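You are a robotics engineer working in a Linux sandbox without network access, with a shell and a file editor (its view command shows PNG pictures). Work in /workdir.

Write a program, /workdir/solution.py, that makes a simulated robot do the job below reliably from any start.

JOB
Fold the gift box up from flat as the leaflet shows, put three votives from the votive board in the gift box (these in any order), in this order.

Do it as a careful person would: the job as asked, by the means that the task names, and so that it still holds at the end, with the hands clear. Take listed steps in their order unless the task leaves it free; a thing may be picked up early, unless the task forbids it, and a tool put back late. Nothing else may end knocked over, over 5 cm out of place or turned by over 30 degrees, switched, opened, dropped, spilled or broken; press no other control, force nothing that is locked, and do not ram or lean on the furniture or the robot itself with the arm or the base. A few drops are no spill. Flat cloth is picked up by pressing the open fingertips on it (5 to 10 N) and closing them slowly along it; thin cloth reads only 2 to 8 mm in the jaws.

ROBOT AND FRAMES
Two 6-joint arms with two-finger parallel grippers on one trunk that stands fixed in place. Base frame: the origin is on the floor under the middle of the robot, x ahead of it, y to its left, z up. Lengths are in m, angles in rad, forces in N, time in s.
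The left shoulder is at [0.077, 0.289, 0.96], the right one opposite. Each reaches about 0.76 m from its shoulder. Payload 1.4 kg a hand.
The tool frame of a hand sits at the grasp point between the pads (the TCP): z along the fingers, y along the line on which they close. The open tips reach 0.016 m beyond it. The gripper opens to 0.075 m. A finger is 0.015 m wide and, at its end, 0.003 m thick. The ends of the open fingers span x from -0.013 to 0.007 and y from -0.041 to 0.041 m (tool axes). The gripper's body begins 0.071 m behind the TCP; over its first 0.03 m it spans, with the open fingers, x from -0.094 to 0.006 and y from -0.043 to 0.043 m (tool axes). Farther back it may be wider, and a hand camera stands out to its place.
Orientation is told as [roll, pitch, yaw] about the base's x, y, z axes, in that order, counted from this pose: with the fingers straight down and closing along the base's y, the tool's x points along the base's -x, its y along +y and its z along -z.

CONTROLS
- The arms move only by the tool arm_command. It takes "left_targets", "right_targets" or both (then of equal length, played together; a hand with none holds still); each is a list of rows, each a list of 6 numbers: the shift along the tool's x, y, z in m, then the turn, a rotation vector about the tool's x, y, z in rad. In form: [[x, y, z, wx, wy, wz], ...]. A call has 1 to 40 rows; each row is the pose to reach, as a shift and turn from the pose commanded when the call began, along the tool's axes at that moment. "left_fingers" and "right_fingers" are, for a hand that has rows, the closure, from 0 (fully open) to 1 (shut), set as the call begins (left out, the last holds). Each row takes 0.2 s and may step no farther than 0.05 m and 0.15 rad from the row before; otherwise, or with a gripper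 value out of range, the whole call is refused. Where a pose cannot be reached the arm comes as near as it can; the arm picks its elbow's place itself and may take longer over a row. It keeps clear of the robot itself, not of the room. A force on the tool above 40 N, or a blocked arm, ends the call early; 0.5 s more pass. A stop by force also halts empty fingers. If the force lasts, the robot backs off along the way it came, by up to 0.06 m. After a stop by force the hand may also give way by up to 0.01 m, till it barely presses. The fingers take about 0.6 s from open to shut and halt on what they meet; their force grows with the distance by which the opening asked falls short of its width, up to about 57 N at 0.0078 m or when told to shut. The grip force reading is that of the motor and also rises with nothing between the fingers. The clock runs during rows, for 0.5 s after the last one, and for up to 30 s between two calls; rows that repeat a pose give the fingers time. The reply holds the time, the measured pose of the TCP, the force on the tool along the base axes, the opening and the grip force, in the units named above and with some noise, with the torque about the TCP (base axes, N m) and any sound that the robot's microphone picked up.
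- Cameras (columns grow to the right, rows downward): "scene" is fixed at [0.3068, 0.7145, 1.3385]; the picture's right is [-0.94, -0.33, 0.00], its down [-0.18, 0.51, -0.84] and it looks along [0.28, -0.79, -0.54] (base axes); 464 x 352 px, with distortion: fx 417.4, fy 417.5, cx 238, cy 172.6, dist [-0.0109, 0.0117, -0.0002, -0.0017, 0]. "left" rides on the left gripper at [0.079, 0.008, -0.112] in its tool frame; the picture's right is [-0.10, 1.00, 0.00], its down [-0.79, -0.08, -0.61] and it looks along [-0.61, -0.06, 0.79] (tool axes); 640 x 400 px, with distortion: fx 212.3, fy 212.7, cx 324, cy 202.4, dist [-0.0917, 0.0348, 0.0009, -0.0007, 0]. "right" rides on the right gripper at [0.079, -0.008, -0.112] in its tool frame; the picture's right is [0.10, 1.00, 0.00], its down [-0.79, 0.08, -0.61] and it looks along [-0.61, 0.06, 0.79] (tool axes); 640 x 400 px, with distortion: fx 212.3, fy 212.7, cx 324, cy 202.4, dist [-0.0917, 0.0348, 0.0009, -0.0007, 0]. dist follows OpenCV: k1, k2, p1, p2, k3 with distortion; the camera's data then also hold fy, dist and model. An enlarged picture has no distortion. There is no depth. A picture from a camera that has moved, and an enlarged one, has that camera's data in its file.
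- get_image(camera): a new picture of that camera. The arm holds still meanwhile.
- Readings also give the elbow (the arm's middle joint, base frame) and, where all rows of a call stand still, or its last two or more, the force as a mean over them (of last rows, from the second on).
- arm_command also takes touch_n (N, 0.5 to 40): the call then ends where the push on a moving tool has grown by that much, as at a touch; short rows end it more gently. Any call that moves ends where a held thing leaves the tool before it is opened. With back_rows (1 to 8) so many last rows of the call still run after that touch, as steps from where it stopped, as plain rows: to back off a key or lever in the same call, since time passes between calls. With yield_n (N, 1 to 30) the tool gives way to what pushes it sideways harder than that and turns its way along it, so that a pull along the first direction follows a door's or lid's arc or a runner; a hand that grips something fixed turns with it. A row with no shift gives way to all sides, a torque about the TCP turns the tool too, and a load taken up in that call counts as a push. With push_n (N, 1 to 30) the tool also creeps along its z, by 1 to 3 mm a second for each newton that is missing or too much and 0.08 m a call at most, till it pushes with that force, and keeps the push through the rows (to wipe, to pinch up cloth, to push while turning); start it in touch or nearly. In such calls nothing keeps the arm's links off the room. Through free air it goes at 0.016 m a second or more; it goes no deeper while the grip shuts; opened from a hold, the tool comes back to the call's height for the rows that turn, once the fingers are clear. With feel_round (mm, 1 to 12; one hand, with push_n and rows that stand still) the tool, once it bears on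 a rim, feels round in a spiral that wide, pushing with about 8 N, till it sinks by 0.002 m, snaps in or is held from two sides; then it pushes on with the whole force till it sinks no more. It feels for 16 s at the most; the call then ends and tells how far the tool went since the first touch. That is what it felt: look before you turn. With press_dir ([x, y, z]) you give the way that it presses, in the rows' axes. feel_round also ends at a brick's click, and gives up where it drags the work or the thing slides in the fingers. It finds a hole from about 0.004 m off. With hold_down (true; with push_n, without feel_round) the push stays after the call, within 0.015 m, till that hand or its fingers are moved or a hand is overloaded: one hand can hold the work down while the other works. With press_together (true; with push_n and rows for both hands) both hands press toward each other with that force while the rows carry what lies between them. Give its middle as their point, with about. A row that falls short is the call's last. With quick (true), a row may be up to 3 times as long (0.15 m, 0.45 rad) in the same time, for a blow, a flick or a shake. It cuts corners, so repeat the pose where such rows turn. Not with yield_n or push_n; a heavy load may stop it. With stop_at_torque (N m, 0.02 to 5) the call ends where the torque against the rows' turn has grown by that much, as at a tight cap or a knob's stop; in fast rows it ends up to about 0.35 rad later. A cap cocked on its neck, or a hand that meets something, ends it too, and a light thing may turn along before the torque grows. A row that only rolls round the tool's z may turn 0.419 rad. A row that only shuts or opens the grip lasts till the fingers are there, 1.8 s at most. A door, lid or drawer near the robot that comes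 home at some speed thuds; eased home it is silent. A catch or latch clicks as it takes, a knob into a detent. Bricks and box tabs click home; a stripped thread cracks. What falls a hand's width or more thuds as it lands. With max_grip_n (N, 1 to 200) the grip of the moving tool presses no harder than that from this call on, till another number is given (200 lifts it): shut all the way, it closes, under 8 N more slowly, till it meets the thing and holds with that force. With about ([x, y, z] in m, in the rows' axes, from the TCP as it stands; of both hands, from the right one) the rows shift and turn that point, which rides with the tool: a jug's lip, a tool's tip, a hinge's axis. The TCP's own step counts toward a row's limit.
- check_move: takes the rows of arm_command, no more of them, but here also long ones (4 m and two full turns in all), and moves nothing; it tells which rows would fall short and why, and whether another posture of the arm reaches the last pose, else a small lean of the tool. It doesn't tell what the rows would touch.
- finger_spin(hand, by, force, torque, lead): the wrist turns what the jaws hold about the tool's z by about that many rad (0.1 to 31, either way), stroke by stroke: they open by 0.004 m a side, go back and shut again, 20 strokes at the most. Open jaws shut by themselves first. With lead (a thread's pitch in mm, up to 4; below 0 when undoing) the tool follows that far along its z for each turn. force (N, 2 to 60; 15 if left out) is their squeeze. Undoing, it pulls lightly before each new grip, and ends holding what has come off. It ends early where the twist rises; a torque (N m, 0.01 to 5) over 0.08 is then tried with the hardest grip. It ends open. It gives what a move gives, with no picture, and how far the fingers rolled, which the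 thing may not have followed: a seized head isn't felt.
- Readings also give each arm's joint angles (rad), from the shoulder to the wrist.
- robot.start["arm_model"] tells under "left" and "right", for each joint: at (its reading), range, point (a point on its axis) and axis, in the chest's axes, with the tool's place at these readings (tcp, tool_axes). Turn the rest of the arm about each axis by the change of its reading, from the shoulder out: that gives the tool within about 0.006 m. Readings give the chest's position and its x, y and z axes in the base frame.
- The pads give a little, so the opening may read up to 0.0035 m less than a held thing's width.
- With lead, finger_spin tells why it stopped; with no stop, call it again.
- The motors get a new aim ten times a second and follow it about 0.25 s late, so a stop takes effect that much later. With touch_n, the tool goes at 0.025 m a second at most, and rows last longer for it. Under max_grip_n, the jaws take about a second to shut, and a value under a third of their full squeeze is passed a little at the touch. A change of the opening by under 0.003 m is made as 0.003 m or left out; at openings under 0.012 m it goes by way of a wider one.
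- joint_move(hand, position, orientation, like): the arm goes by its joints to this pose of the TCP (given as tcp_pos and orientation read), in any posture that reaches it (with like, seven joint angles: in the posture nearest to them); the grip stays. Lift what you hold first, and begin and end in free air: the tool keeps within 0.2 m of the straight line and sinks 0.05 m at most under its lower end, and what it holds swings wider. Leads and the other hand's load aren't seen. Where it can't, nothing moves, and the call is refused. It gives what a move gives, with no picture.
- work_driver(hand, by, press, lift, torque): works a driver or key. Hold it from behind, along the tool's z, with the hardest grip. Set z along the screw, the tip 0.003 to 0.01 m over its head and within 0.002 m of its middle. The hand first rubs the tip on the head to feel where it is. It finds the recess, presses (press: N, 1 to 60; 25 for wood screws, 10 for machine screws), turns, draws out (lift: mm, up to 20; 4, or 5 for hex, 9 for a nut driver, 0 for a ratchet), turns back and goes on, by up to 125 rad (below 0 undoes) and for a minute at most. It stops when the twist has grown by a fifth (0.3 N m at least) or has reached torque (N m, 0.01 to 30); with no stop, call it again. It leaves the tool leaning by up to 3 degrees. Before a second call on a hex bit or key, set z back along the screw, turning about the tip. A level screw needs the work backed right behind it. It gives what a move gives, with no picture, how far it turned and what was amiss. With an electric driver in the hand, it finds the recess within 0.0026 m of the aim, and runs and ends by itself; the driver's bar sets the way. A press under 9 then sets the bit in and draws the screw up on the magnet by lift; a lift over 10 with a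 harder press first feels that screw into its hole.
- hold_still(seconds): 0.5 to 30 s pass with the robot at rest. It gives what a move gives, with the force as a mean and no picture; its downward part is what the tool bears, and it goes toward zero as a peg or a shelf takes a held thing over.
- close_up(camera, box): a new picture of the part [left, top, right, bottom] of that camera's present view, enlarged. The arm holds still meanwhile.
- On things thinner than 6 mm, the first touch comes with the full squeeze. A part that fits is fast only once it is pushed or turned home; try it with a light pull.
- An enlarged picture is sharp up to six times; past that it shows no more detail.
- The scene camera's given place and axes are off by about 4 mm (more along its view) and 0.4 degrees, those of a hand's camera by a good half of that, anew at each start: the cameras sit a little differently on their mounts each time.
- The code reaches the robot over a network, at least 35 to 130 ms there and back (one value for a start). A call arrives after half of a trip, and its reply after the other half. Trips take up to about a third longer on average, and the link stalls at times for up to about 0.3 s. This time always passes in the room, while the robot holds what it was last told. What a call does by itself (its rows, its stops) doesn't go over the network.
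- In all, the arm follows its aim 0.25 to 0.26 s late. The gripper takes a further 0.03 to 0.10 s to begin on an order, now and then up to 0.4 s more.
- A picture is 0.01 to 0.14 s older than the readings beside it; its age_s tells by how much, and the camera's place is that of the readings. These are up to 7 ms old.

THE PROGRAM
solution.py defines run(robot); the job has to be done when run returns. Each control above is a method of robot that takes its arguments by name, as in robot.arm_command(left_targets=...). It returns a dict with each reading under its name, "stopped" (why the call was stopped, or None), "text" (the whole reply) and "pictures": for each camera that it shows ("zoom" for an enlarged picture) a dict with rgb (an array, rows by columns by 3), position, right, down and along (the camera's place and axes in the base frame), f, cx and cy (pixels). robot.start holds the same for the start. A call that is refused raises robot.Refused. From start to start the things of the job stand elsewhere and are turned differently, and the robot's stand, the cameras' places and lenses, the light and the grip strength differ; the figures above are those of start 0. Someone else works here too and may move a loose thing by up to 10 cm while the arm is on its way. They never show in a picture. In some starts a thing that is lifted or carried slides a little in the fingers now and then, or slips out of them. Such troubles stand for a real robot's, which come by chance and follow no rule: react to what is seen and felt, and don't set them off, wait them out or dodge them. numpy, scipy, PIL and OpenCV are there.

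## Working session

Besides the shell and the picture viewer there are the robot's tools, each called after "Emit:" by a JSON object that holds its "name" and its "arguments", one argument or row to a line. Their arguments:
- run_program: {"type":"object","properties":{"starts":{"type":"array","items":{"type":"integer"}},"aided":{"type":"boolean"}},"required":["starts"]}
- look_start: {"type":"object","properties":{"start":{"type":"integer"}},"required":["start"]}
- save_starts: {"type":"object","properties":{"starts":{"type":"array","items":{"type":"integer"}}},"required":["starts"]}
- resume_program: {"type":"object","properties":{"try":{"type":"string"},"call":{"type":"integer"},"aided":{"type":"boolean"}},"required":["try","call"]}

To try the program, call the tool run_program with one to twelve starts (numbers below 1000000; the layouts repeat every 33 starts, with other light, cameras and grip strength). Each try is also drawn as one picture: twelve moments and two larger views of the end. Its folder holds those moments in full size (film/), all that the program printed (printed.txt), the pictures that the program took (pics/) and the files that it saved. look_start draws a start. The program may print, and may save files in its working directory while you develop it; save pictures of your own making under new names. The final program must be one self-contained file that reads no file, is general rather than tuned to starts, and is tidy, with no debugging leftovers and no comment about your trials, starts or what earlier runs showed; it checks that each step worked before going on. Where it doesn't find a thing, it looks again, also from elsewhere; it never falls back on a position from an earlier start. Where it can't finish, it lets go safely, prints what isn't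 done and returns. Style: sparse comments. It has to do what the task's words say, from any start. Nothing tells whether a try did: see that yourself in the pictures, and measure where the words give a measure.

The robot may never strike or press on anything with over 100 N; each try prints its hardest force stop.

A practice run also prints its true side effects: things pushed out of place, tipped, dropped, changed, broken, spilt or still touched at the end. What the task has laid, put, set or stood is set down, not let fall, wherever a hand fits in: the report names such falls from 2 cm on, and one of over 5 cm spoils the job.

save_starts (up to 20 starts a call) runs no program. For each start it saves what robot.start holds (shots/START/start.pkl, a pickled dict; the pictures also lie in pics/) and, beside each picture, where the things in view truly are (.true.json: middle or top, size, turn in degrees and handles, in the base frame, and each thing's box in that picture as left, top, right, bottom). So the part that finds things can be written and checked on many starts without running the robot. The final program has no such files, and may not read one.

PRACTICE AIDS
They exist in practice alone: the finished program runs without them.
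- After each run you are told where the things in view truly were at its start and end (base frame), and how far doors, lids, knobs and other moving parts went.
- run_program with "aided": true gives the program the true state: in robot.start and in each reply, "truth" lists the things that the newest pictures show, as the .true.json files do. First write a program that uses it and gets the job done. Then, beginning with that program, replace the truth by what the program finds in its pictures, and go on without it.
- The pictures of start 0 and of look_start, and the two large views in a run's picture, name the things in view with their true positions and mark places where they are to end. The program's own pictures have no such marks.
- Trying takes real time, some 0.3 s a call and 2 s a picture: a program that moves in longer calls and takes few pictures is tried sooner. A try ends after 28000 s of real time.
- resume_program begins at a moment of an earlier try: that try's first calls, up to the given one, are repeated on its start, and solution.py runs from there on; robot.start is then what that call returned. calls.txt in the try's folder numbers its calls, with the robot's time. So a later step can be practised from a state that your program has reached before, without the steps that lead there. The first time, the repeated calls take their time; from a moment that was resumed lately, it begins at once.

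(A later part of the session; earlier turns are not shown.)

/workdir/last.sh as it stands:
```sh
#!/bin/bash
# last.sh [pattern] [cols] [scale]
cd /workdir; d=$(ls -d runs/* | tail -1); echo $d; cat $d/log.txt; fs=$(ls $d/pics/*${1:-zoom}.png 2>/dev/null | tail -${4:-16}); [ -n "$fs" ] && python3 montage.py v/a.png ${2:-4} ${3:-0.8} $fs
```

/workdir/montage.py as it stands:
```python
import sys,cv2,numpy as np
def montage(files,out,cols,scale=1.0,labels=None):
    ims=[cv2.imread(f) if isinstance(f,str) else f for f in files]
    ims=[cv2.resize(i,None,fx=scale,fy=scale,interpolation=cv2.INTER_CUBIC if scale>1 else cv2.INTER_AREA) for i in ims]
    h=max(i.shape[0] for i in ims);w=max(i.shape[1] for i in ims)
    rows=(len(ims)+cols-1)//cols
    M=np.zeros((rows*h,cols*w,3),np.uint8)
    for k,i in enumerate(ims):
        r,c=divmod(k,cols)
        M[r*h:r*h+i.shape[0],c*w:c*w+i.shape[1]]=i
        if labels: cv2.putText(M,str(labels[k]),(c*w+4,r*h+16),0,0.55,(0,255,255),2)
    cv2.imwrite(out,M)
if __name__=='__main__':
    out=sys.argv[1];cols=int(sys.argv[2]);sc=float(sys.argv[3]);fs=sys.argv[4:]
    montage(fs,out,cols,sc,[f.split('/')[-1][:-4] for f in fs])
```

Emit:
{"name": "resume_program", "arguments": {
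  "try": "022_start21",
  "call": 39,
  "aided": true
}}

```text
start 21: the program ran to its end; ended at 94 s after 26 calls; force stops 0; side effects: fair box is still touched; picture: runs/027_start21/film.png
truly, at the start (base frame, m): gift box middle [0.488, 0.06, 0.741], turned -88.0 degrees; votive middle [0.445, -0.266, 0.769], turned -78.0 degrees; gift box inside top [0.492, 0.061, 0.743], turned -88.0 degrees; votive middle [0.615, -0.23, 0.769], turned -78.0 degrees; votive middle [0.53, -0.248, 0.769], turned -78.0 degrees; gift box front wall middle [0.405, 0.058, 0.741], turned to -0.0 degrees (shut 90.0, open 0.0); gift box left front ear middle [0.403, 0.182, 0.741], turned to -0.0 degrees (shut 90.0, open 0.0); gift box right front ear middle [0.41, -0.067, 0.741], turned to -0.0 degrees (shut 90.0, open 0.0); gift box left outer wall middle [0.484, 0.19, 0.741], turned to 0.0 degrees (shut 90.0, open 0.0); gift box right outer wall middle [0.492, -0.069, 0.741], turned to 0.0 degrees (shut 90.0, open 0.0); gift box left wall top middle [0.483, 0.22, 0.741], turned to -0.0 degrees (shut 90.0, open 0.0); gift box right wall top middle [0.493, -0.099, 0.741], turned to -0.0 degrees (shut 90.0, open 0.0); gift box left inner wall middle [0.482, 0.25, 0.741], turned to -0.0 degrees (shut 90.0, open 0.0); gift box right inner wall middle [0.494, -0.129, 0.741], turned to -0.0 degrees (shut 90.0, open 0.0); gift box back wall middle [0.571, 0.063, 0.741], turned to -0.0 degrees (shut 90.0, open 0.0); gift box left back ear middle [0.566, 0.188, 0.741], turned to 0.0 degrees (shut 90.0, open 0.0)
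truly, at the end (base frame, m): gift box middle [0.421, 0.049, 0.741], turned -82.0 degrees; votive middle [0.445, -0.266, 0.769], turned -78.0 degrees; gift box inside top [0.425, 0.049, 0.743], turned -82.0 degrees; votive middle [0.615, -0.23, 0.769], turned -78.0 degrees; votive middle [0.53, -0.248, 0.769], turned -78.0 degrees; gift box front wall middle [0.339, 0.037, 0.744], turned to 5.3 degrees (shut 90.0, open 0.0); gift box left front ear middle [0.322, 0.161, 0.744], turned to 0.0 degrees (shut 90.0, open 0.0); gift box left outer wall middle [0.402, 0.177, 0.742], turned to 0.2 degrees (shut 90.0, open 0.0); gift box right front ear middle [0.358, -0.086, 0.744], turned to 0.0 degrees (shut 90.0, open 0.0); gift box left wall top middle [0.398, 0.207, 0.742], turned to -0.0 degrees (shut 90.0, open 0.0); gift box right inner wall middle [0.448, -0.138, 0.742], turned to -0.0 degrees (shut 90.0, open 0.0); gift box right wall top middle [0.444, -0.109, 0.742], turned to -0.0 degrees (shut 90.0, open 0.0); gift box right outer wall middle [0.439, -0.08, 0.742], turned to 0.2 degrees (shut 90.0, open 0.0); gift box left inner wall middle [0.394, 0.236, 0.742], turned to -0.0 degrees (shut 90.0, open 0.0); gift box left back ear middle [0.484, 0.184, 0.742], turned to -0.0 degrees (shut 90.0, open 0.0); gift box back wall middle [0.503, 0.061, 0.742], turned to 0.2 degrees (shut 90.0, open 0.0)
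truly, parts that move: gift box front wall turns from 90 (shut) to 0 (open) degrees: -0 at the start, -0 to 21.1 on the way, 5.3 at the end; gift box left front ear turns from 90 (shut) to 0 (open) degrees: -0 at the start, -0 to 0.1 on the way, 0 at the end; gift box right front ear turns from 90 (shut) to 0 (open) degrees: -0 at the start, -0 to -0 on the way, 0 at the end; gift box left outer wall turns from 90 (shut) to 0 (open) degrees: 0 at the start, 0 to 0.2 on the way, 0.2 at the end; gift box right outer wall turns from 90 (shut) to 0 (open) degrees: 0 at the start, 0 to 0.2 on the way, 0.2 at the end; gift box left wall top turns from 90 (shut) to 0 (open) degrees: -0 at the start, -0 to -0 on the way, -0 at the end; gift box right wall top turns from 90 (shut) to 0 (open) degrees: -0 at the start, -0 to -0 on the way, -0 at the end; gift box left inner wall turns from 90 (shut) to 0 (open) degrees: -0 at the start, -0 to -0 on the way, -0 at the end
```

```bash
cd /workdir; ./last.sh '' 2 0.7 4
```

```text
runs/027_start21
fix left 146 0.11 [-11.5  -5.6   1.2] [-1.1 -0.3  3.8 -3.8 -0.3 -1.6]
above [-60.4 -46.5   8.1] [ -60.5 -116.9  -17.5] al 20.0 w 75.0 0.1 ANG 0.1 [-1.  0. -1.] -0.0  box [0.413, 0.051, 0.742] -88 t0
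down [-61.2 -46.5   1. ] [ -61.3 -116.7  -25.3] al 20.5 w 75.0 0.1 ANG 0.1 [-0.  0.  3.] -0.01  box [0.414, 0.05, 0.741] -88 t0
press [-73.  -58.   -1.1] [ -74.2 -128.4  -26.9] al 20.1 w 75.0 0.9 ANG 0.1 [ 0. -3.  9.] 0.38  box [0.414, 0.05, 0.742] -88 t0
shut [-72.2 -58.2  -3. ] [ -72.6 -110.3  -21. ] al 19.1 w 55.2 18.0 ANG 0.4 [-5. -0. 16.] 0.55  box [0.414, 0.051, 0.742] -88 t0
CHECK shut call 51
15 [-70.5 -57.8  -2.7] [ -71.4 -110.8  -17.5] al 15.6 w 55.0 3.8 ANG 4.6 [1. 1. 4.] 0.35 fw=5 box [0.414, 0.051, 0.741] -87 t0
10 [-70.5 -58.2  -4. ] [ -70.7 -112.2  -14.3] al 10.8 w 55.0 4.6 ANG 8.5 [-1.  1.  9.] 0.48 fw=8 box [0.414, 0.05, 0.741] -87 t0
5 [-69.7 -57.5  -4.7] [ -69.9 -112.4  -10.6] al 6.1 w 55.2 5.1 ANG 12.6 [-2.  1.  8.] 0.51 fw=13 box [0.414, 0.05, 0.741] -87 t0
0 [-69.9 -56.4  -5.9] [ -70.9 -111.6   -7. ] al 1.2 w 55.2 6.4 ANG 16.6 [-2.  2.  8.] 0.51 fw=17 box [0.415, 0.05, 0.741] -86 t0
-5 [-69.5 -55.8  -6.3] [ -70.8 -110.9   -2.8] al -3.6 w 55.2 5.6 ANG 20.4 [-2.  1.  7.] 0.47 fw=20 box [0.417, 0.05, 0.741] -85 t0
-10 [-68.6 -56.5  -7. ] [ -69.7 -110.7    1.2] al -8.5 w 54.8 3.3 ANG 21.1 [-2.  1.  8.] 0.4 fw=21 box [0.421, 0.05, 0.741] -84 t0
-15 [-67.3 -58.4  -7.5] [ -68.1 -100.8    2.9] al -13.8 w 43.6 0.1 ANG 6.1 [-2.  2.  6.] 0.18 fw=6 box [0.424, 0.05, 0.742] -83 t0
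-20 [-67.9 -56.4  -8.2] [-68.3 -86.    1.7] al -18.5 w 31.2 0.0 ANG 6.1 [-3.  2.  6.] 0.03 fw=6 box [0.422, 0.049, 0.742] -82 t0
-25 [-66.6 -58.7  -8.6] [-66.7 -71.2  -3.2] al -23.2 w 13.6 0.1 ANG 6.1 [-2.  1.  6.] 0.1 fw=6 box [0.421, 0.049, 0.741] -82 t0
back [-64.9 -65.7  -6.3] [-64.9 -65.7  -6.3] al -5.2 w 0.0 0.4 ANG 5.9 [ 3. -1.  7.] -0.03 fw=6 box [0.419, 0.048, 0.743] -82 t2
open [-64.7 -60.4  -4.7] [ -64.9 -135.     2.1] al -5.2 w 75.0 0.0 ANG 5.3 [ 1. -1.  1.] 0.03 fw=5 box [0.421, 0.049, 0.741] -82 t0
10s [-65.1 -59.9  -4.8] [ -65.1 -134.6    2. ] al -5.2 w 75.0 0.1 ANG 5.3 [ 1. -1.  1.] 0.07 fw=5 box [0.421, 0.049, 0.741] -82 t0
10s [-65.1 -59.9  -4.8] [ -65.1 -134.6    2. ] al -5.2 w 75.0 0.0 ANG 5.3 [ 1. -1.  1.] 0.04 fw=5 box [0.421, 0.049, 0.741] -82 t0
```

```bash
cd /workdir; ls; cat src/base.py; cat src/arm.py
```

```text
__pycache__
body.py
body2.py
bodyBF.pkl
cal.py
cal2.py
cal3.py
cal4.py
caldata.pkl
fr.py
last.sh
layout.py
mk.sh
montage.py
pics
runs
shots
solution.py
src
start0
tools.py
v
import numpy as np
import cv2
from scipy.spatial.transform import Rotation as Rot

DOWN = np.diag([-1.0, 1.0, -1.0])
SIDES = ("left", "right")


def unit(v):
    v = np.asarray(v, float)
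    return v / np.linalg.norm(v)


def pose(R=np.eye(3), p=(0, 0, 0)):
    T = np.eye(4)
    T[:3, :3] = R
    T[:3, 3] = p
    return T


def inv(T):
    return pose(T[:3, :3].T, -T[:3, :3].T @ T[:3, 3])


def rot(v):
    return cv2.Rodrigues(np.asarray(v, float).reshape(3, 1))[0]


def rotvec(R):
    return Rot.from_matrix(R).as_rotvec()


def apply(T, pts):
    return np.asarray(pts, float) @ T[:3, :3].T + T[:3, 3]


def rpy(r, p, y):
    return Rot.from_euler("xyz", [r, p, y]).as_matrix() @ DOWN


def between(A, B, s):
    R = A[:3, :3] @ rot(s * rotvec(A[:3, :3].T @ B[:3, :3]))
    return pose(R, A[:3, 3] + s * (B[:3, 3] - A[:3, 3]))


class Cam:
    def __init__(self, pic):
        self.rgb = np.ascontiguousarray(pic["rgb"])
        R = np.array([pic["right"], pic["down"], pic["along"]], float).T
        u, _, vt = np.linalg.svd(R)
        self.T = pose(u @ vt, pic["position"])
        self.f = np.array([pic["f"], pic.get("fy", pic["f"])])
        self.c = np.array([pic["cx"], pic["cy"]])
        self.dist = np.array(pic.get("dist", np.zeros(5)), float)
        self.h, self.w = self.rgb.shape[:2]

    def pixels(self, q):
        z = np.maximum(q[..., 2], 1e-4)
        x, y = q[..., 0] / z, q[..., 1] / z
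        k1, k2, p1, p2, k3 = self.dist
        r2 = np.minimum(x * x + y * y, 6.0)
        g = 1 + r2 * (k1 + r2 * (k2 + r2 * k3))
        xd = x * g + 2 * p1 * x * y + p2 * (r2 + 2 * x * x)
        yd = y * g + p1 * (r2 + 2 * y * y) + 2 * p2 * x * y
        return np.stack([xd, yd], -1) * self.f + self.c

    def project(self, pts, T=None):
        return self.pixels(apply(inv(self.T if T is None else T), pts))

    def rays(self, px):
        K = np.array([[self.f[0], 0, self.c[0]], [0, self.f[1], self.c[1]], [0, 0, 1]])
        px = np.asarray(px, float).reshape(-1, 1, 2)
        stop = (cv2.TERM_CRITERIA_COUNT, 30, 0)
        n = cv2.undistortPointsIter(px, K, self.dist, None, None, stop).reshape(-1, 2)
        return np.c_[n, np.ones(len(n))]

    def on_level(self, px, z, T=None):
        T = self.T if T is None else T
        d = self.rays(px) @ T[:3, :3].T
        return T[:3, 3] + d * ((z - T[2, 3]) / d[:, 2])[:, None]


class Chain:
    """Forward and inverse kinematics of one arm from the given joint model."""

    def __init__(self, model, chest):
        keep = [i for i, a in enumerate(model["axis"]) if np.linalg.norm(a) > 0.5]
        self.keep = keep
        self.at = np.array(model["at"])[keep]
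        self.range = np.array(model["range"])[keep]
        self.axis = np.array([unit(model["axis"][i]) for i in keep])
        self.point = np.array(model["point"])[keep] + chest
        u, _, vt = np.linalg.svd(np.array(model["tool_axes"]).T)
        self.tool = pose(u @ vt, np.array(model["tcp"]) + chest)

    def forward(self, q):
        T = np.eye(4)
        axes, points = [], []
        for a, p, d in zip(self.axis, self.point, q - self.at):
            axes.append(T[:3, :3] @ a)
            points.append(apply(T, p))
            R = rot(a * d)
            T = T @ pose(R, p - R @ p)
        return T @ self.tool, np.array(axes), np.array(points)

    def solve(self, goal, q, margin=0.03, weight=0.05):
        """Nearest joints to q for the pose, and the miss; at a limit the turn gives way first."""
        low, high = self.range[:, 0] + margin, self.range[:, 1] - margin
        q = np.clip(q, low, high)
        for _ in range(40):
            T, axes, points = self.forward(q)
            e = np.r_[goal[:3, 3] - T[:3, 3], weight * rotvec(goal[:3, :3] @ T[:3, :3].T)]
            J = np.c_[np.cross(axes, T[:3, 3] - points), weight * axes].T
            for _ in range(2):
                dq = np.linalg.solve(J.T @ J + (1e-6 + 0.02 * e @ e + 0.002 * np.linalg.norm(e)) * np.eye(6), J.T @ e)
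                J = J * ~((q <= low) & (dq < 0) | (q >= high) & (dq > 0))
            if np.linalg.norm(e) < 2e-5 or np.abs(dq).max() < 1e-4:
                break
            q = np.clip(q + dq / max(1, np.abs(dq).max() / 0.4), low, high)
        return q, np.linalg.norm(e)

FRICTION = np.radians([0.27, 0.9, 0.68, 0.7, 0.8, 0.65])
STIFFNESS = np.array([80.0, 80.0, 80.0, 10.0, 10.0, 10.0])
TIP = np.array([0.0, 0.0, 0.016])


class Arm:
    """One arm. Poses are those of the fingertips' middle, corrected for the joints' offsets."""

    def __init__(self, side, start):
        self.side = side
        self.chain = Chain(start["arm_model"][side], np.array(start["chest position"]))
        self.offset = np.zeros(6)
        self.note(start)
        self.aim = self.q.copy()
        self.sent = self.read.copy()
        self.goal = self.q.copy()
        self.way = np.zeros(6)

    def note(self, r):
        s = self.side
        self.read = pose(rpy(*r[s + "_orientation"]), r[s + "_tcp_pos"])
        self.q = self.chain.solve(self.read, np.array(r[s + "_joint angles"])[self.chain.keep], -0.1)[0]
        self.force = np.array(r[s + "_wrist_force"])
        self.opening = r[s + "_opening"]

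    def tip_at(self, q):
        return self.chain.forward(q + self.offset)[0] @ pose(p=TIP)

    @property
    def tip(self):
        return self.tip_at(self.q)

    def joints_for(self, T, q):
        q, e = self.chain.solve(T @ pose(p=-TIP), q + self.offset, 0.08)
        return q - self.offset, e

    def load(self, q, force):
        T, axes, points = self.chain.forward(q + self.offset)
        return np.cross(axes, apply(T, TIP) - points) @ force / STIFFNESS

    def plan(self, path, force, step, turn):
        """Joint aims for rows through the poses of path; force is what the tip is to exert."""
        A, q, aims = self.tip_at(self.goal), self.goal, []
        mark = q.copy()
        for B in path:
            n = int(np.ceil(max(np.linalg.norm(B[:3, 3] - A[:3, 3]) / step,
                                np.linalg.norm(rotvec(A[:3, :3].T @ B[:3, :3])) / turn, 1e-6)))
            for i in range(n):
                q, e = self.joints_for(between(A, B, (i + 1) / n), q)
                if e > 0.003 and i == n - 1: print('REACH', self.side, round(e, 4), np.degrees(q).round())
                moved = np.abs(q - mark) > 0.002
                self.way = np.where(moved, np.sign(q - mark), self.way)
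                mark = np.where(moved, q, mark)
                aims.append(q + FRICTION * self.way + self.load(q, force))
            A = B
        self.goal = q
        return aims


class Rig:
    def __init__(self, robot):
        self.robot = robot
        self.arms = {s: Arm(s, robot.start) for s in SIDES}
        self.note(robot.start)
        self.views = {s: [] for s in SIDES}

    def note(self, r):
        if "left_tcp_pos" in r:
            self.last = r
            for a in self.arms.values():
                a.note(r)
        if 'truth' in r: self.truth = r['truth']
        return r

    def send(self, aims, hold=0, fingers={}, **options):
        n = max(len(a) for a in aims.values())
        rows = {}
        for s, a in aims.items():
            arm = self.arms[s]
            rows[s] = [arm.sent] + [arm.chain.forward(q)[0] for q in a + a[-1:] * (n - len(a))]
            arm.aim = a[-1]
        fine = {s: [] for s in aims}
        for i in range(n):
            d = [inv(rows[s][i]) @ rows[s][i + 1] for s in aims]
            k = int(max(max(np.linalg.norm(T[:3, 3]) / 0.048, np.linalg.norm(rotvec(T[:3, :3])) / 0.147) for T in d) / (3 if options.get('quick') else 1)) + 1
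            for s in aims:
                fine[s] += [between(rows[s][i], rows[s][i + 1], (j + 1) / k) for j in range(k)]
        for s in aims:
            fine[s] += fine[s][-1:] * hold
        for k in range(0, len(fine[s]), 40):
            args = dict(options, **{s + "_fingers": float(v) for s, v in fingers.items()})
            for s in aims:
                rel = [inv(self.arms[s].sent) @ T for T in fine[s][k:k + 40]]
                args[s + "_targets"] = [np.r_[T[:3, 3], rotvec(T[:3, :3])].tolist() for T in rel]
            r = self.note(self.robot.arm_command(**args))
            for s in aims:
                self.arms[s].sent = fine[s][k:k + 40][-1]
            for line in r['text'].split('\n'):
                if not line.startswith(('left_','right_','time','chest','stops so')) and 'joints allow' not in line: print('  TEXT',line[:300])
            if "out of reach" in r["text"]:
                raise RuntimeError("short")
            if r["stopped"]:
                print('STOP', r['stopped'])
                for s in aims:
                    a = self.arms[s]
                    a.sent, a.aim, a.goal = a.read.copy(), a.q.copy(), a.q.copy()
                break
        return r

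    def go(self, paths, force={}, step=0.04, turn=0.12, hold=1, **kw):
        aims = {s: self.arms[s].plan(p if isinstance(p, list) else [p], np.array(force.get(s, (0, 0, 0)), float), step, turn)
                for s, p in paths.items()}
        return self.send(aims, hold, **kw)

    def settle(self, side, tol=0.0015, tries=4):
        a = self.arms[side]
        want = a.tip_at(a.goal)
        for _ in range(tries):
            if np.linalg.norm(a.tip[:3, 3] - want[:3, 3]) < tol:
                return True
            e = a.goal - a.q
            move = np.abs(e) > np.radians([0.1, 0.12, 0.12, 0.25, 0.25, 0.5])
            same = np.sign(e) == a.way
            aim = np.where(move, np.where(same, a.aim + 0.8 * e, a.q + 0.8 * e + 0.9 * FRICTION * np.sign(e)), a.aim)
            a.way = np.where(move, np.sign(e), a.way)
            self.send({side: [aim]}, 1)
        return False

    def picture(self, side):
        r = self.note(self.robot.get_image(camera=side))
        return Cam(r["pictures"][side])
```

```bash
cd /workdir; cat src/dev.py; cat src/flat.py; cat src/e12.py; cat src/e14.py; cat mk.sh last.sh
```

```text
np.set_printoptions(suppress=True,linewidth=200)
import builtins,os
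_log=open('log.txt','w')
def print(*a): builtins.print(*a,file=_log,flush=True)
def tbox(g):
    b=[t for t in g.truth if t['name']=='gift box'][0]
    y=b['yaw'] if b['yaw']<0 else b['yaw']-180
    return pose(rot([0,0,np.radians(y)]),[b['centre'][0],b['centre'][1],0.74])
def angles(g):
    d={''.join(w[0] for w in t['name'].split()[2:]):t['now'] for t in g.truth if 'now' in t}
    b=[t for t in g.truth if t['name']=='gift box']
    return ' '.join(f'{k}={v:.0f}' for k,v in sorted(d.items()) if abs(v)>0.5)+(f" box {b[0]['centre']} {b[0]['yaw']:.0f} t{b[0]['tilt']}" if b else '')
def show(g,s,B,tag=''):
    a=g.arms[s];T=inv(B)@a.tip;G=inv(B)@a.tip_at(a.goal)
    print(tag,s[0],(T[:3,3]*1e3).round(1),'err',((T-G)[:3,3]*1e3).round(1),np.degrees(np.linalg.norm(rotvec(T[:3,:3]@G[:3,:3].T))).round(1),'F',(B[:3,:3].T@a.force).round(0),'op',round(a.opening*1e3,1),'|',angles(g))
def zoom(g,p,half=60):
    if not hasattr(g,'scene'):
        g.scene=Cam(g.robot.start['pictures']['scene']) if 'scene' in g.robot.start.get('pictures',{}) else g.picture('scene')
    cam=g.scene
    x,y=cam.project(np.array(p))
    half=half*cam.f[0]/417/np.linalg.norm(cam.T[:3,3]-p)*0.9
    w,h=half,half*0.76
    x=np.clip(x,w,cam.w-w-1);y=np.clip(y,h,cam.h-h-1)
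    r=g.note(g.robot.close_up(camera='scene',box=[int(x-w),int(y-h),int(x+w),int(y+h)]));return Cam(r['pictures']['zoom'])
def hand(B,p,head,lean=0,side=0):
    """head: direction of tool -x in the box plane (deg from u); lean: fingers point toward head; side: fingers point to head's left."""
    R=rot([0,0,np.radians(head)])@rot([np.radians(side),0,0])@rot([0,-np.radians(lean),0])@DOWN
    return B@pose(R,np.array(p)/1000)
def fix(g,s,B):
    a=g.arms[s];c=g.picture(s)
    X=inv(a.read)@c.T
    C,n,e=fit_flat(c,inv(a.tip@pose(p=-TIP)@X)@B,(30,20,12,6,3,3) if not a.offset.any() else (8,4,3))
    T=B@inv(C)@inv(X)
    d=(inv(B)@T@pose(p=TIP)-inv(B)@a.tip)[:3,3]*1e3
    if n>60 and e<0.5:
        a.offset=a.chain.solve(T,a.q+a.offset,-0.2)[0]-a.q
    print('fix',s,n,round(e,2),d.round(1),np.degrees(a.offset).round(1))
def tip_in(g,s,B): return (inv(B)@g.arms[s].tip)[:3,3]*1e3
def tips(g,s,w=100):
    g.note(g.robot.close_up(camera=s,box=[320-w,int(185-w*.62),320+w,int(185+w*.62)]))
def fin(T,sgn,gap=0.075):
    """pose of the tips' middle when finger sgn's inner tip edge is at T"""
    return T@pose(p=(0,-sgn*gap/2,0))
def fin_in(g,s,B,sgn):
    a=g.arms[s];return (inv(B)@a.tip@pose(p=(0,sgn*a.opening/2,0)))[:3,3]*1e3
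def tang(g,name):
    t=[t['now'] for t in g.truth if t['name']=='gift box '+name]
    return t[0] if t else np.nan
def touch(g,s,B,mk,z0,z1,dz=2.0):
    """lower until z stalls; returns measured z of the contact (mm)"""
    g.go({s:mk(z0)},step=0.02);g.settle(s,0.001)
    out=[]
    for z in np.arange(z0-dz,z1,-dz):
        g.go({s:mk(z)},step=0.005)
        a=g.arms[s];e=(inv(B)@a.tip)[2,3]*1e3-(inv(B)@mk(z))[2,3]*1e3
        out.append((round(z,1),round(z+e,1),round(a.force[2],1)))
        if len(out)>2 and out[-3][1]-out[-1][1]<0.25*dz and e>3: break
    print('touch',s,[tuple(map(float,o)) for o in out])
    return out[-1][1]
import pickle,glob
class Counted:
    def __init__(s,robot,n=0): s._r=robot;s.n=n;s.start=robot.start;s.Refused=robot.Refused
    def __getattr__(s,k):
        f=getattr(s._r,k)
        def call(*a,**kw):
            s.n+=1;return f(*a,**kw)
        return call
KEEP=('offset','aim','sent','goal','way')
def save(g,name,**extra):
    st={k:v for k,v in g.robot.start.items() if k!='pictures'}
    pickle.dump(dict(start=st,n=g.robot.n,arms={s:{k:getattr(a,k) for k in KEEP} for s,a in g.arms.items()},extra=extra,scene=g.scene.__dict__),open(f'ck_{name}.pkl','wb'))
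    print('CHECK',name,'call',g.robot.n)
def begin(robot,run=None,name=None):
    robot=Counted(robot)
    if run is None:
        g=Rig(robot);g.scene=Cam(robot.start['pictures']['scene']);return g
    d=pickle.load(open(glob.glob(f'/workdir/runs/{run}_*/ck_{name}.pkl')[0],'rb'))
    now=robot.start;robot.start=d['start'];robot.n=d['n']
    g=Rig(robot);g.note(now);g.scene=Cam.__new__(Cam);g.scene.__dict__.update(d['scene'])
    for s,a in g.arms.items(): a.__dict__.update(d['arms'][s])
    g.extra=d['extra'];return g
def drag(g,s,B2,O,F=12,p=(0,0)):
    Z=np.array([0,0,1.]);B=tbox(g)
    H=lambda z,B=B:hand(B,(*p,z),*O)
    g.go({s:H(30)},fingers={s:0})
    z=touch(g,s,B,H,9,-12)
    g.go({s:H(z)},force={s:-Z*F})
    for k in range(3):
        B=tbox(g);d=B2[:3,3]-B[:3,3]
        if np.linalg.norm(d)<0.006: break
        T=B2@inv(B)@g.arms[s].tip;T[2,3]=H(z)[2,3]
        g.go({s:T},force={s:-Z*F+unit(d)*F*0.5},step=0.012,turn=0.04);show(g,s,B2,'drag');print('   rel',tip_in(g,s,tbox(g)).round(1))
    g.go({s:g.arms[s].tip},step=0.01)
    g.go({s:pose(p=(0,0,.08))@g.arms[s].tip},step=0.02);g.picture(s)
    return tbox(g)
def est(g,s,B):
    a=g.arms[s];T,ax,p=a.chain.forward(a.q+a.offset);J=np.cross(ax,apply(T,TIP)-p)
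    tau=(a.aim-a.q-FRICTION*a.way)*STIFFNESS;w=1/(FRICTION*STIFFNESS)
    return (B[:3,:3].T@np.linalg.lstsq(J*w[:,None],tau*w,rcond=None)[0]).round(1)

CARD = 0.0028
QUARTER = np.array([(0, 109.4), (100, 109.4), (100, 107.4), (128, 106.2), (151.7, 92), (151.7, 62),
                    (149, 59.5), (149, 57.9), (156.2, 57.9), (156.2, 54.2), (212.8, 51), (212.8, 0)]) / 1000
OUTLINE = np.vstack([QUARTER[1:-1], QUARTER[-2:0:-1] * (1, -1), QUARTER[1:-1] * (-1, -1), QUARTER[-2:0:-1] * (-1, 1)])


def tealness(rgb):
    a = rgb.astype(np.float32)
    return cv2.GaussianBlur(0.6 * a[..., 1] + 0.4 * a[..., 2] - a[..., 0], (0, 0), 0.7)


def sample(img, px):
    px = px.astype(np.float32)
    return cv2.remap(img, px[..., 0], px[..., 1], cv2.INTER_LINEAR, borderMode=cv2.BORDER_REPLICATE)


def outline_points(step=0.004):
    P, D = [], []
    for a, b in zip(OUTLINE, np.roll(OUTLINE, -1, 0)):
        L = np.linalg.norm(b - a)
        if L < 0.012: continue
        n = int(L / step)
        for s in np.linspace(0.003, L - 0.003, n):
            p = a + (b - a) * s / L
            if abs(p[0]) > 0.21 and 0.017 < abs(p[1]) < 0.043: continue
            P.append([*p, CARD]); D.append([*((b - a) / L), 0])
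    return np.array(P), np.array(D)


def teal_mask(rgb):
    a = cv2.GaussianBlur(rgb.astype(np.float32), (0, 0), 1.0)
    t = 0.6 * a[..., 1] + 0.4 * a[..., 2] - a[..., 0]
    return (t > 0.3 * a[..., 1] + 4) & (a[..., 1] > 0.75 * a[..., 2])


def flat_edges(cam, C, reach):
    """C: box -> camera. Edge hits for the flat outline."""
    P, D = outline_points()
    q = apply(C, P)
    px = cam.pixels(q)
    t = cam.pixels(apply(C, P + D * 0.001)) - px
    t /= np.linalg.norm(t, axis=1)[:, None] + 1e-9
    n = np.c_[t[:, 1], -t[:, 0]]
    out = cam.pixels(apply(C, P + np.c_[-D[:, 1], D[:, 0], D[:, 2]] * 0.001)) - px
    n *= np.sign((n * out).sum(1))[:, None]
    s = np.arange(-reach - 4, reach + 4.01, 0.5)
    pts = px[:, None] + s[None, :, None] * n[:, None]
    prof = sample(tealness(cam.rgb), pts)
    lum = sample(cam.rgb.astype(np.float32).mean(2), pts)
    g = prof[:, :-4] - prof[:, 4:]
    g[:, :6] = 0; g[:, -6:] = 0
    k = g.argmax(1); i = np.arange(len(k))
    k = np.clip(k, 6, g.shape[1] - 7)
    a, b, c = g[i, k - 1], g[i, k], g[i, k + 1]
    off = s[k + 2] + 0.5 * np.clip(0.5 * (a - c) / np.minimum(a - 2 * b + c, -1e-6), -1, 1)
    inside, outside = prof[i, k + 2 - 8], prof[i, k + 2 + 8]
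    hit = px + off[:, None] * n
    ok = (b > 10) & (inside > 20) & (outside < 0.15 * inside) & (lum[i, k + 10] > 0.9 * lum[i, k - 6]) & (q[:, 2] > 0.02)
    ok &= (hit > 4).all(1) & (hit[:, 0] < cam.w - 5) & (hit[:, 1] < cam.h - 5)
    return P[ok], n[ok], hit[ok]


def fit_flat(cam, C, reaches=(30, 20, 12, 6, 3, 3)):
    from scipy.optimize import least_squares
    C0 = C.copy()
    x = np.zeros(6)
    mk = lambda x: pose(rot(x[3:]), x[:3]) @ C0
    for reach in reaches:
        P, n, hit = flat_edges(cam, mk(x), reach)
        if len(P) < 20: return C0, 0, 9
        sc = max(0.4, reach / 8)
        f = lambda x: np.r_[((cam.pixels(apply(mk(x), P)) - hit) * n).sum(1) / sc, x[:3] / 0.015, x[3:] / 0.1]
        x = least_squares(f, x, loss='cauchy', x_scale=[.01] * 3 + [.05] * 3).x
    r = f(x)[:-6] * sc
    return mk(x), len(P), np.median(np.abs(r))
def run(robot):
    g=begin(robot,'022','under');B=g.extra['B'];L,R='left','right';robot=g.robot
    u=-60;V=B[:3,1];Z=np.array([0,0,1.])
    def P(v,z,al,w): return fin(hand(B,(u,v,z),0,8,al),1,w/1000)
    def rep(t):
        T=inv(B)@g.arms[L].tip
        print(t,fin_in(g,L,B,1).round(1),fin_in(g,L,B,-1).round(1),'al',round(np.degrees(np.arcsin(T[2,1])),1),'w',round(g.arms[L].opening*1e3,1),g.last['left_grip_force'],'ANG',tang(g,'front wall'),g.arms[L].force.round(),(B[:3,:3].T@g.last['left_moment']).round(2)[0],angles(g))
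    g.go({R:g.arms[R].tip},step=0.005)
    g.go({R:[hand(B,(40,0,60),170,40),hand(B,(200,-40,90),160,25)]},step=0.02);B=tbox(g)
    al=20
    g.go({L:[P(-46,22,al,75)]},step=0.01);fix(g,L,B);g.go({L:[P(-46,9,al,75)]},step=0.004);g.settle(L,0.001);rep('above')
    g.go({L:P(-46,0,al,75)},step=0.003);rep('down');zb=fin_in(g,L,B,1)[2]
    F=-Z*12
    g.go({L:P(-46,zb,al,75)},force={L:F});B=tbox(g);rep('press')
    g.go({L:P(-46,zb,al,61)},force={L:F},fingers={L:1},max_grip_n=7,hold=7);rep('shut')
    save(g,'shut',B=B,zb=zb)
    for a in range(15,-36,-5):
        vb=fin_in(g,L,B,1)[1]
        g.go({L:P(vb,zb,a,g.arms[L].opening*1e3)},force={L:F},hold=0);B=tbox(g);rep(a)
        if g.arms[L].opening<0.02: break
    g.picture(L)
    vb=fin_in(g,L,B,1)[1];w=g.arms[L].opening*1e3
    g.go({L:[P(vb,zb,x,w) for x in (a,a+10,a+20)]},force={L:F},hold=0);rep('back')
    g.go({L:P(vb,zb,a+20,75)},force={L:-Z*5},fingers={L:0},hold=3);rep('open')
    for k in range(2):
        g.note(robot.hold_still(seconds=10));rep('10s')
def run(robot):
    g=begin(robot);B=tbox(g);robot=g.robot
    L,R='left','right';Z=np.array([0,0,1.])
    g.go({L:hand(B,(-60,0,90),40,25)},fingers={L:0});fix(g,L,B)
    def rep(t): print(t,fin_in(g,L,B,1).round(1),fin_in(g,L,B,-1).round(1),'w',round(g.arms[L].opening*1e3,1),g.last['left_grip_force'],'ANG',tang(g,'front wall'),g.arms[L].force.round(),angles(g))
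    for N,F,roll,turn,vb in ((12,15,12,.05,-48),(12,15,30,.12,-48),(20,15,30,.12,-48),(12,15,35,.3,-48),(8,10,35,.12,-48)):
        print('---',N,F,roll,turn,vb)
        B=tbox(g);V=B[:3,1]
        def P(v,z,al,w): return fin(hand(B,(-60,v,z),0,10,al),1,w/1000)
        g.go({L:P(vb,25,3,75)},fingers={L:0});fix(g,L,B)
        g.go({L:P(vb,8,3,75)},step=0.005);g.settle(L,0.001);rep('above')
        g.go({L:P(vb,-2,3,75)},step=0.003);zb=fin_in(g,L,B,1)[2]
        g.go({L:P(vb,zb,3,75)},force={L:-Z*F});rep('press')
        w=109.4+vb
        g.go({L:P(vb,zb,3,w)},force={L:-Z*F},fingers={L:1-(w-12)/75},max_grip_n=N,hold=5);rep('shut');w=g.arms[L].opening*1e3
        if turn==.05: tips(g,L,120)
        g.go({L:P(vb,zb,3-roll,w)},force={L:-Z*F+V*2},turn=turn,step=0.1,hold=0,**({'quick':True} if turn>.15 else {}));rep('rolled')
        if turn==.05: tips(g,L,120)
        g.go({L:P(vb,zb,3-roll,75)},force={L:-Z*6},fingers={L:0},hold=2);rep('open')
        g.go({L:pose(p=(0,0,.03))@g.arms[L].tip},step=0.01);rep('up')
        if tang(g,'front wall')>3: save(g,'bent');break
    g.picture(L)
#!/bin/bash
cd /workdir; cat src/base.py src/flat.py src/arm.py src/dev.py src/$1.py > solution.py; python3 -m py_compile solution.py
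#!/bin/bash
# last.sh [pattern] [cols] [scale]
cd /workdir; d=$(ls -d runs/* | tail -1); echo $d; cat $d/log.txt; fs=$(ls $d/pics/*${1:-zoom}.png 2>/dev/null | tail -${4:-16}); [ -n "$fs" ] && python3 montage.py v/a.png ${2:-4} ${3:-0.8} $fs
```

View /workdir/start0/pics/000_scene.png

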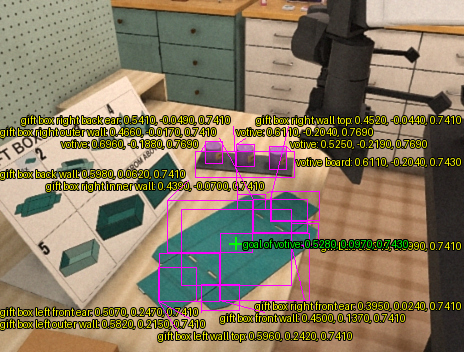

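View /workdir/start0/pics/000_left.png

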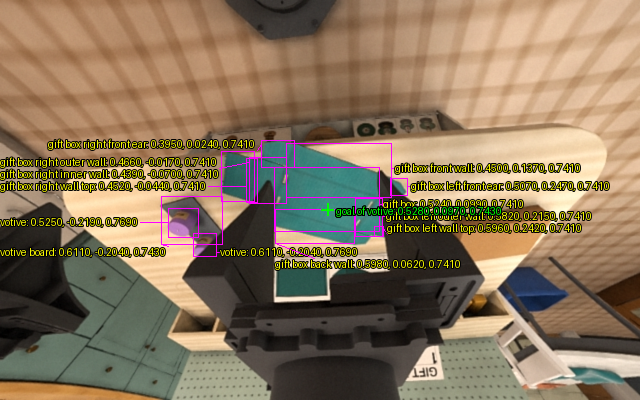

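```bash
cd /workdir; cat shots/0/pics/000_scene.true.json | head -120; ls runs; ls runs/027*/ runs/027*/pics
```

```text
{"time_s": 0.0, "things": [{"name": "gift box", "centre": [0.524, 0.099, 0.741], "size": [0.206, 0.113, 0.003], "yaw": -117.0, "tilt": 0, "foot_top_z": [0.74, 0.743], "box": [181, 209, 291, 285]}, {"name": "votive", "centre": [0.525, -0.219, 0.769], "size": [0.046, 0.046, 0.046], "yaw": -80.0, "tilt": 0, "foot_top_z": [0.746, 0.792], "box": [269, 146, 286, 169]}, {"name": "gift box inside", "top": [0.528, 0.097, 0.743], "size": [0.162, 0.086], "yaw": -117.0}, {"name": "votive", "centre": [0.611, -0.204, 0.769], "size": [0.046, 0.046, 0.046], "yaw": -80.0, "tilt": 0, "foot_top_z": [0.746, 0.792], "box": [236, 144, 254, 166]}, {"name": "votive", "centre": [0.696, -0.188, 0.769], "size": [0.046, 0.046, 0.046], "yaw": -80.0, "tilt": 0, "foot_top_z": [0.746, 0.792], "box": [205, 141, 222, 163]}, {"name": "gift box right inner wall", "centre": [0.439, -0.07, 0.741], "handles": [[0.431, -0.086, 0.741]], "moves": "turns", "axis": [-0.89, 0.45, 0.0], "pivot": [0.451, -0.047, 0.741], "now": -0.0, "shut_open": [90.0, 0.0], "box": [271, 191, 319, 220]}, {"name": "gift box right front ear", "centre": [0.395, 0.024, 0.741], "handles": [[0.39, 0.005, 0.741]], "moves": "turns", "axis": [-0.89, 0.45, 0.0], "pivot": [0.404, 0.047, 0.741], "now": 0.0, "shut_open": [90.0, 0.0], "box": [291, 223, 318, 245]}, {"name": "gift box front wall", "centre": [0.45, 0.137, 0.741], "moves": "turns", "axis": [0.45, 0.89, 0.0], "pivot": [0.473, 0.125, 0.741], "now": -0.0, "shut_open": [90.0, 0.0], "box": [220, 233, 309, 300]}, {"name": "gift box right wall top", "centre": [0.452, -0.044, 0.741], "moves": "turns", "axis": [-0.89, 0.45, 0.0], "pivot": [0.454, -0.04, 0.741], "now": -0.0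, "shut_open": [90.0, 0.0], "box": [270, 199, 307, 221]}, {"name": "gift box right outer wall", "centre": [0.466, -0.017, 0.741], "moves": "turns", "axis": [-0.89, 0.45, 0.0], "pivot": [0.478, 0.007, 0.741], "now": 0.0, "shut_open": [90.0, 0.0], "box": [253, 199, 307, 232]}, {"name": "gift box right back ear", "centre": [0.541, -0.049, 0.741], "handles": [[0.529, -0.065, 0.741]], "moves": "turns", "axis": [-0.89, 0.45, 0.0], "pivot": [0.554, -0.028, 0.741], "now": 0.0, "shut_open": [90.0, 0.0], "box": [237, 194, 265, 209]}, {"name": "gift box left front ear", "centre": [0.507, 0.247, 0.741], "handles": [[0.519, 0.263, 0.741]], "moves": "turns", "axis": [0.89, -0.45, 0.0], "pivot": [0.494, 0.226, 0.741], "now": -0.0, "shut_open": [90.0, 0.0], "box": [201, 284, 239, 310]}, {"name": "votive board", "centre": [0.611, -0.204, 0.743], "size": [0.09, 0.26, 0.006], "yaw": -80.0, "tilt": 0, "foot_top_z": [0.74, 0.746], "box": [195, 151, 294, 177]}, {"name": "gift box left outer wall", "centre": [0.582, 0.215, 0.741], "moves": "turns", "axis": [0.89, -0.45, 0.0], "pivot": [0.57, 0.192, 0.741], "now": 0.0, "shut_open": [90.0, 0.0], "box": [159, 253, 219, 301]}, {"name": "gift box back wall", "centre": [0.598, 0.062, 0.741], "moves": "turns", "axis": [-0.45, -0.89, 0.0], "pivot": [0.574, 0.074, 0.741], "now": -0.0, "shut_open": [90.0, 0.0], "box": [167, 200, 252, 252]}, {"name": "gift box left wall top", "centre": [0.596, 0.242, 0.741], "moves": "turns", "axis": [0.89, -0.45, 0.0], "pivot": [0.594, 0.239, 0.741], "now": -0.0, "shut_open": [90.0, 0.0], "box": [158, 267, 196, 301]}]}003_start10
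004_start23
005_start23
005_start56
006_start7
007_start23
008_start23
009_start23
010_start23
011_start23
012_start23
013_start23
014_start23
015_start23
016_start23
017_start21
018_start21
019_start21
020_start21
021_start21
022_start21
023_start21
024_start21
025_start21
025_start45
025_start9
026_start21
027_start21
runs/027_start21/:
calls.txt
ck_shut.pkl
film
film.png
log.txt
pics
printed.txt
solution.py

runs/027_start21/pics:
048_left.json
048_left.png
053_left.json
053_left.png
074_left.json
074_left.png
```

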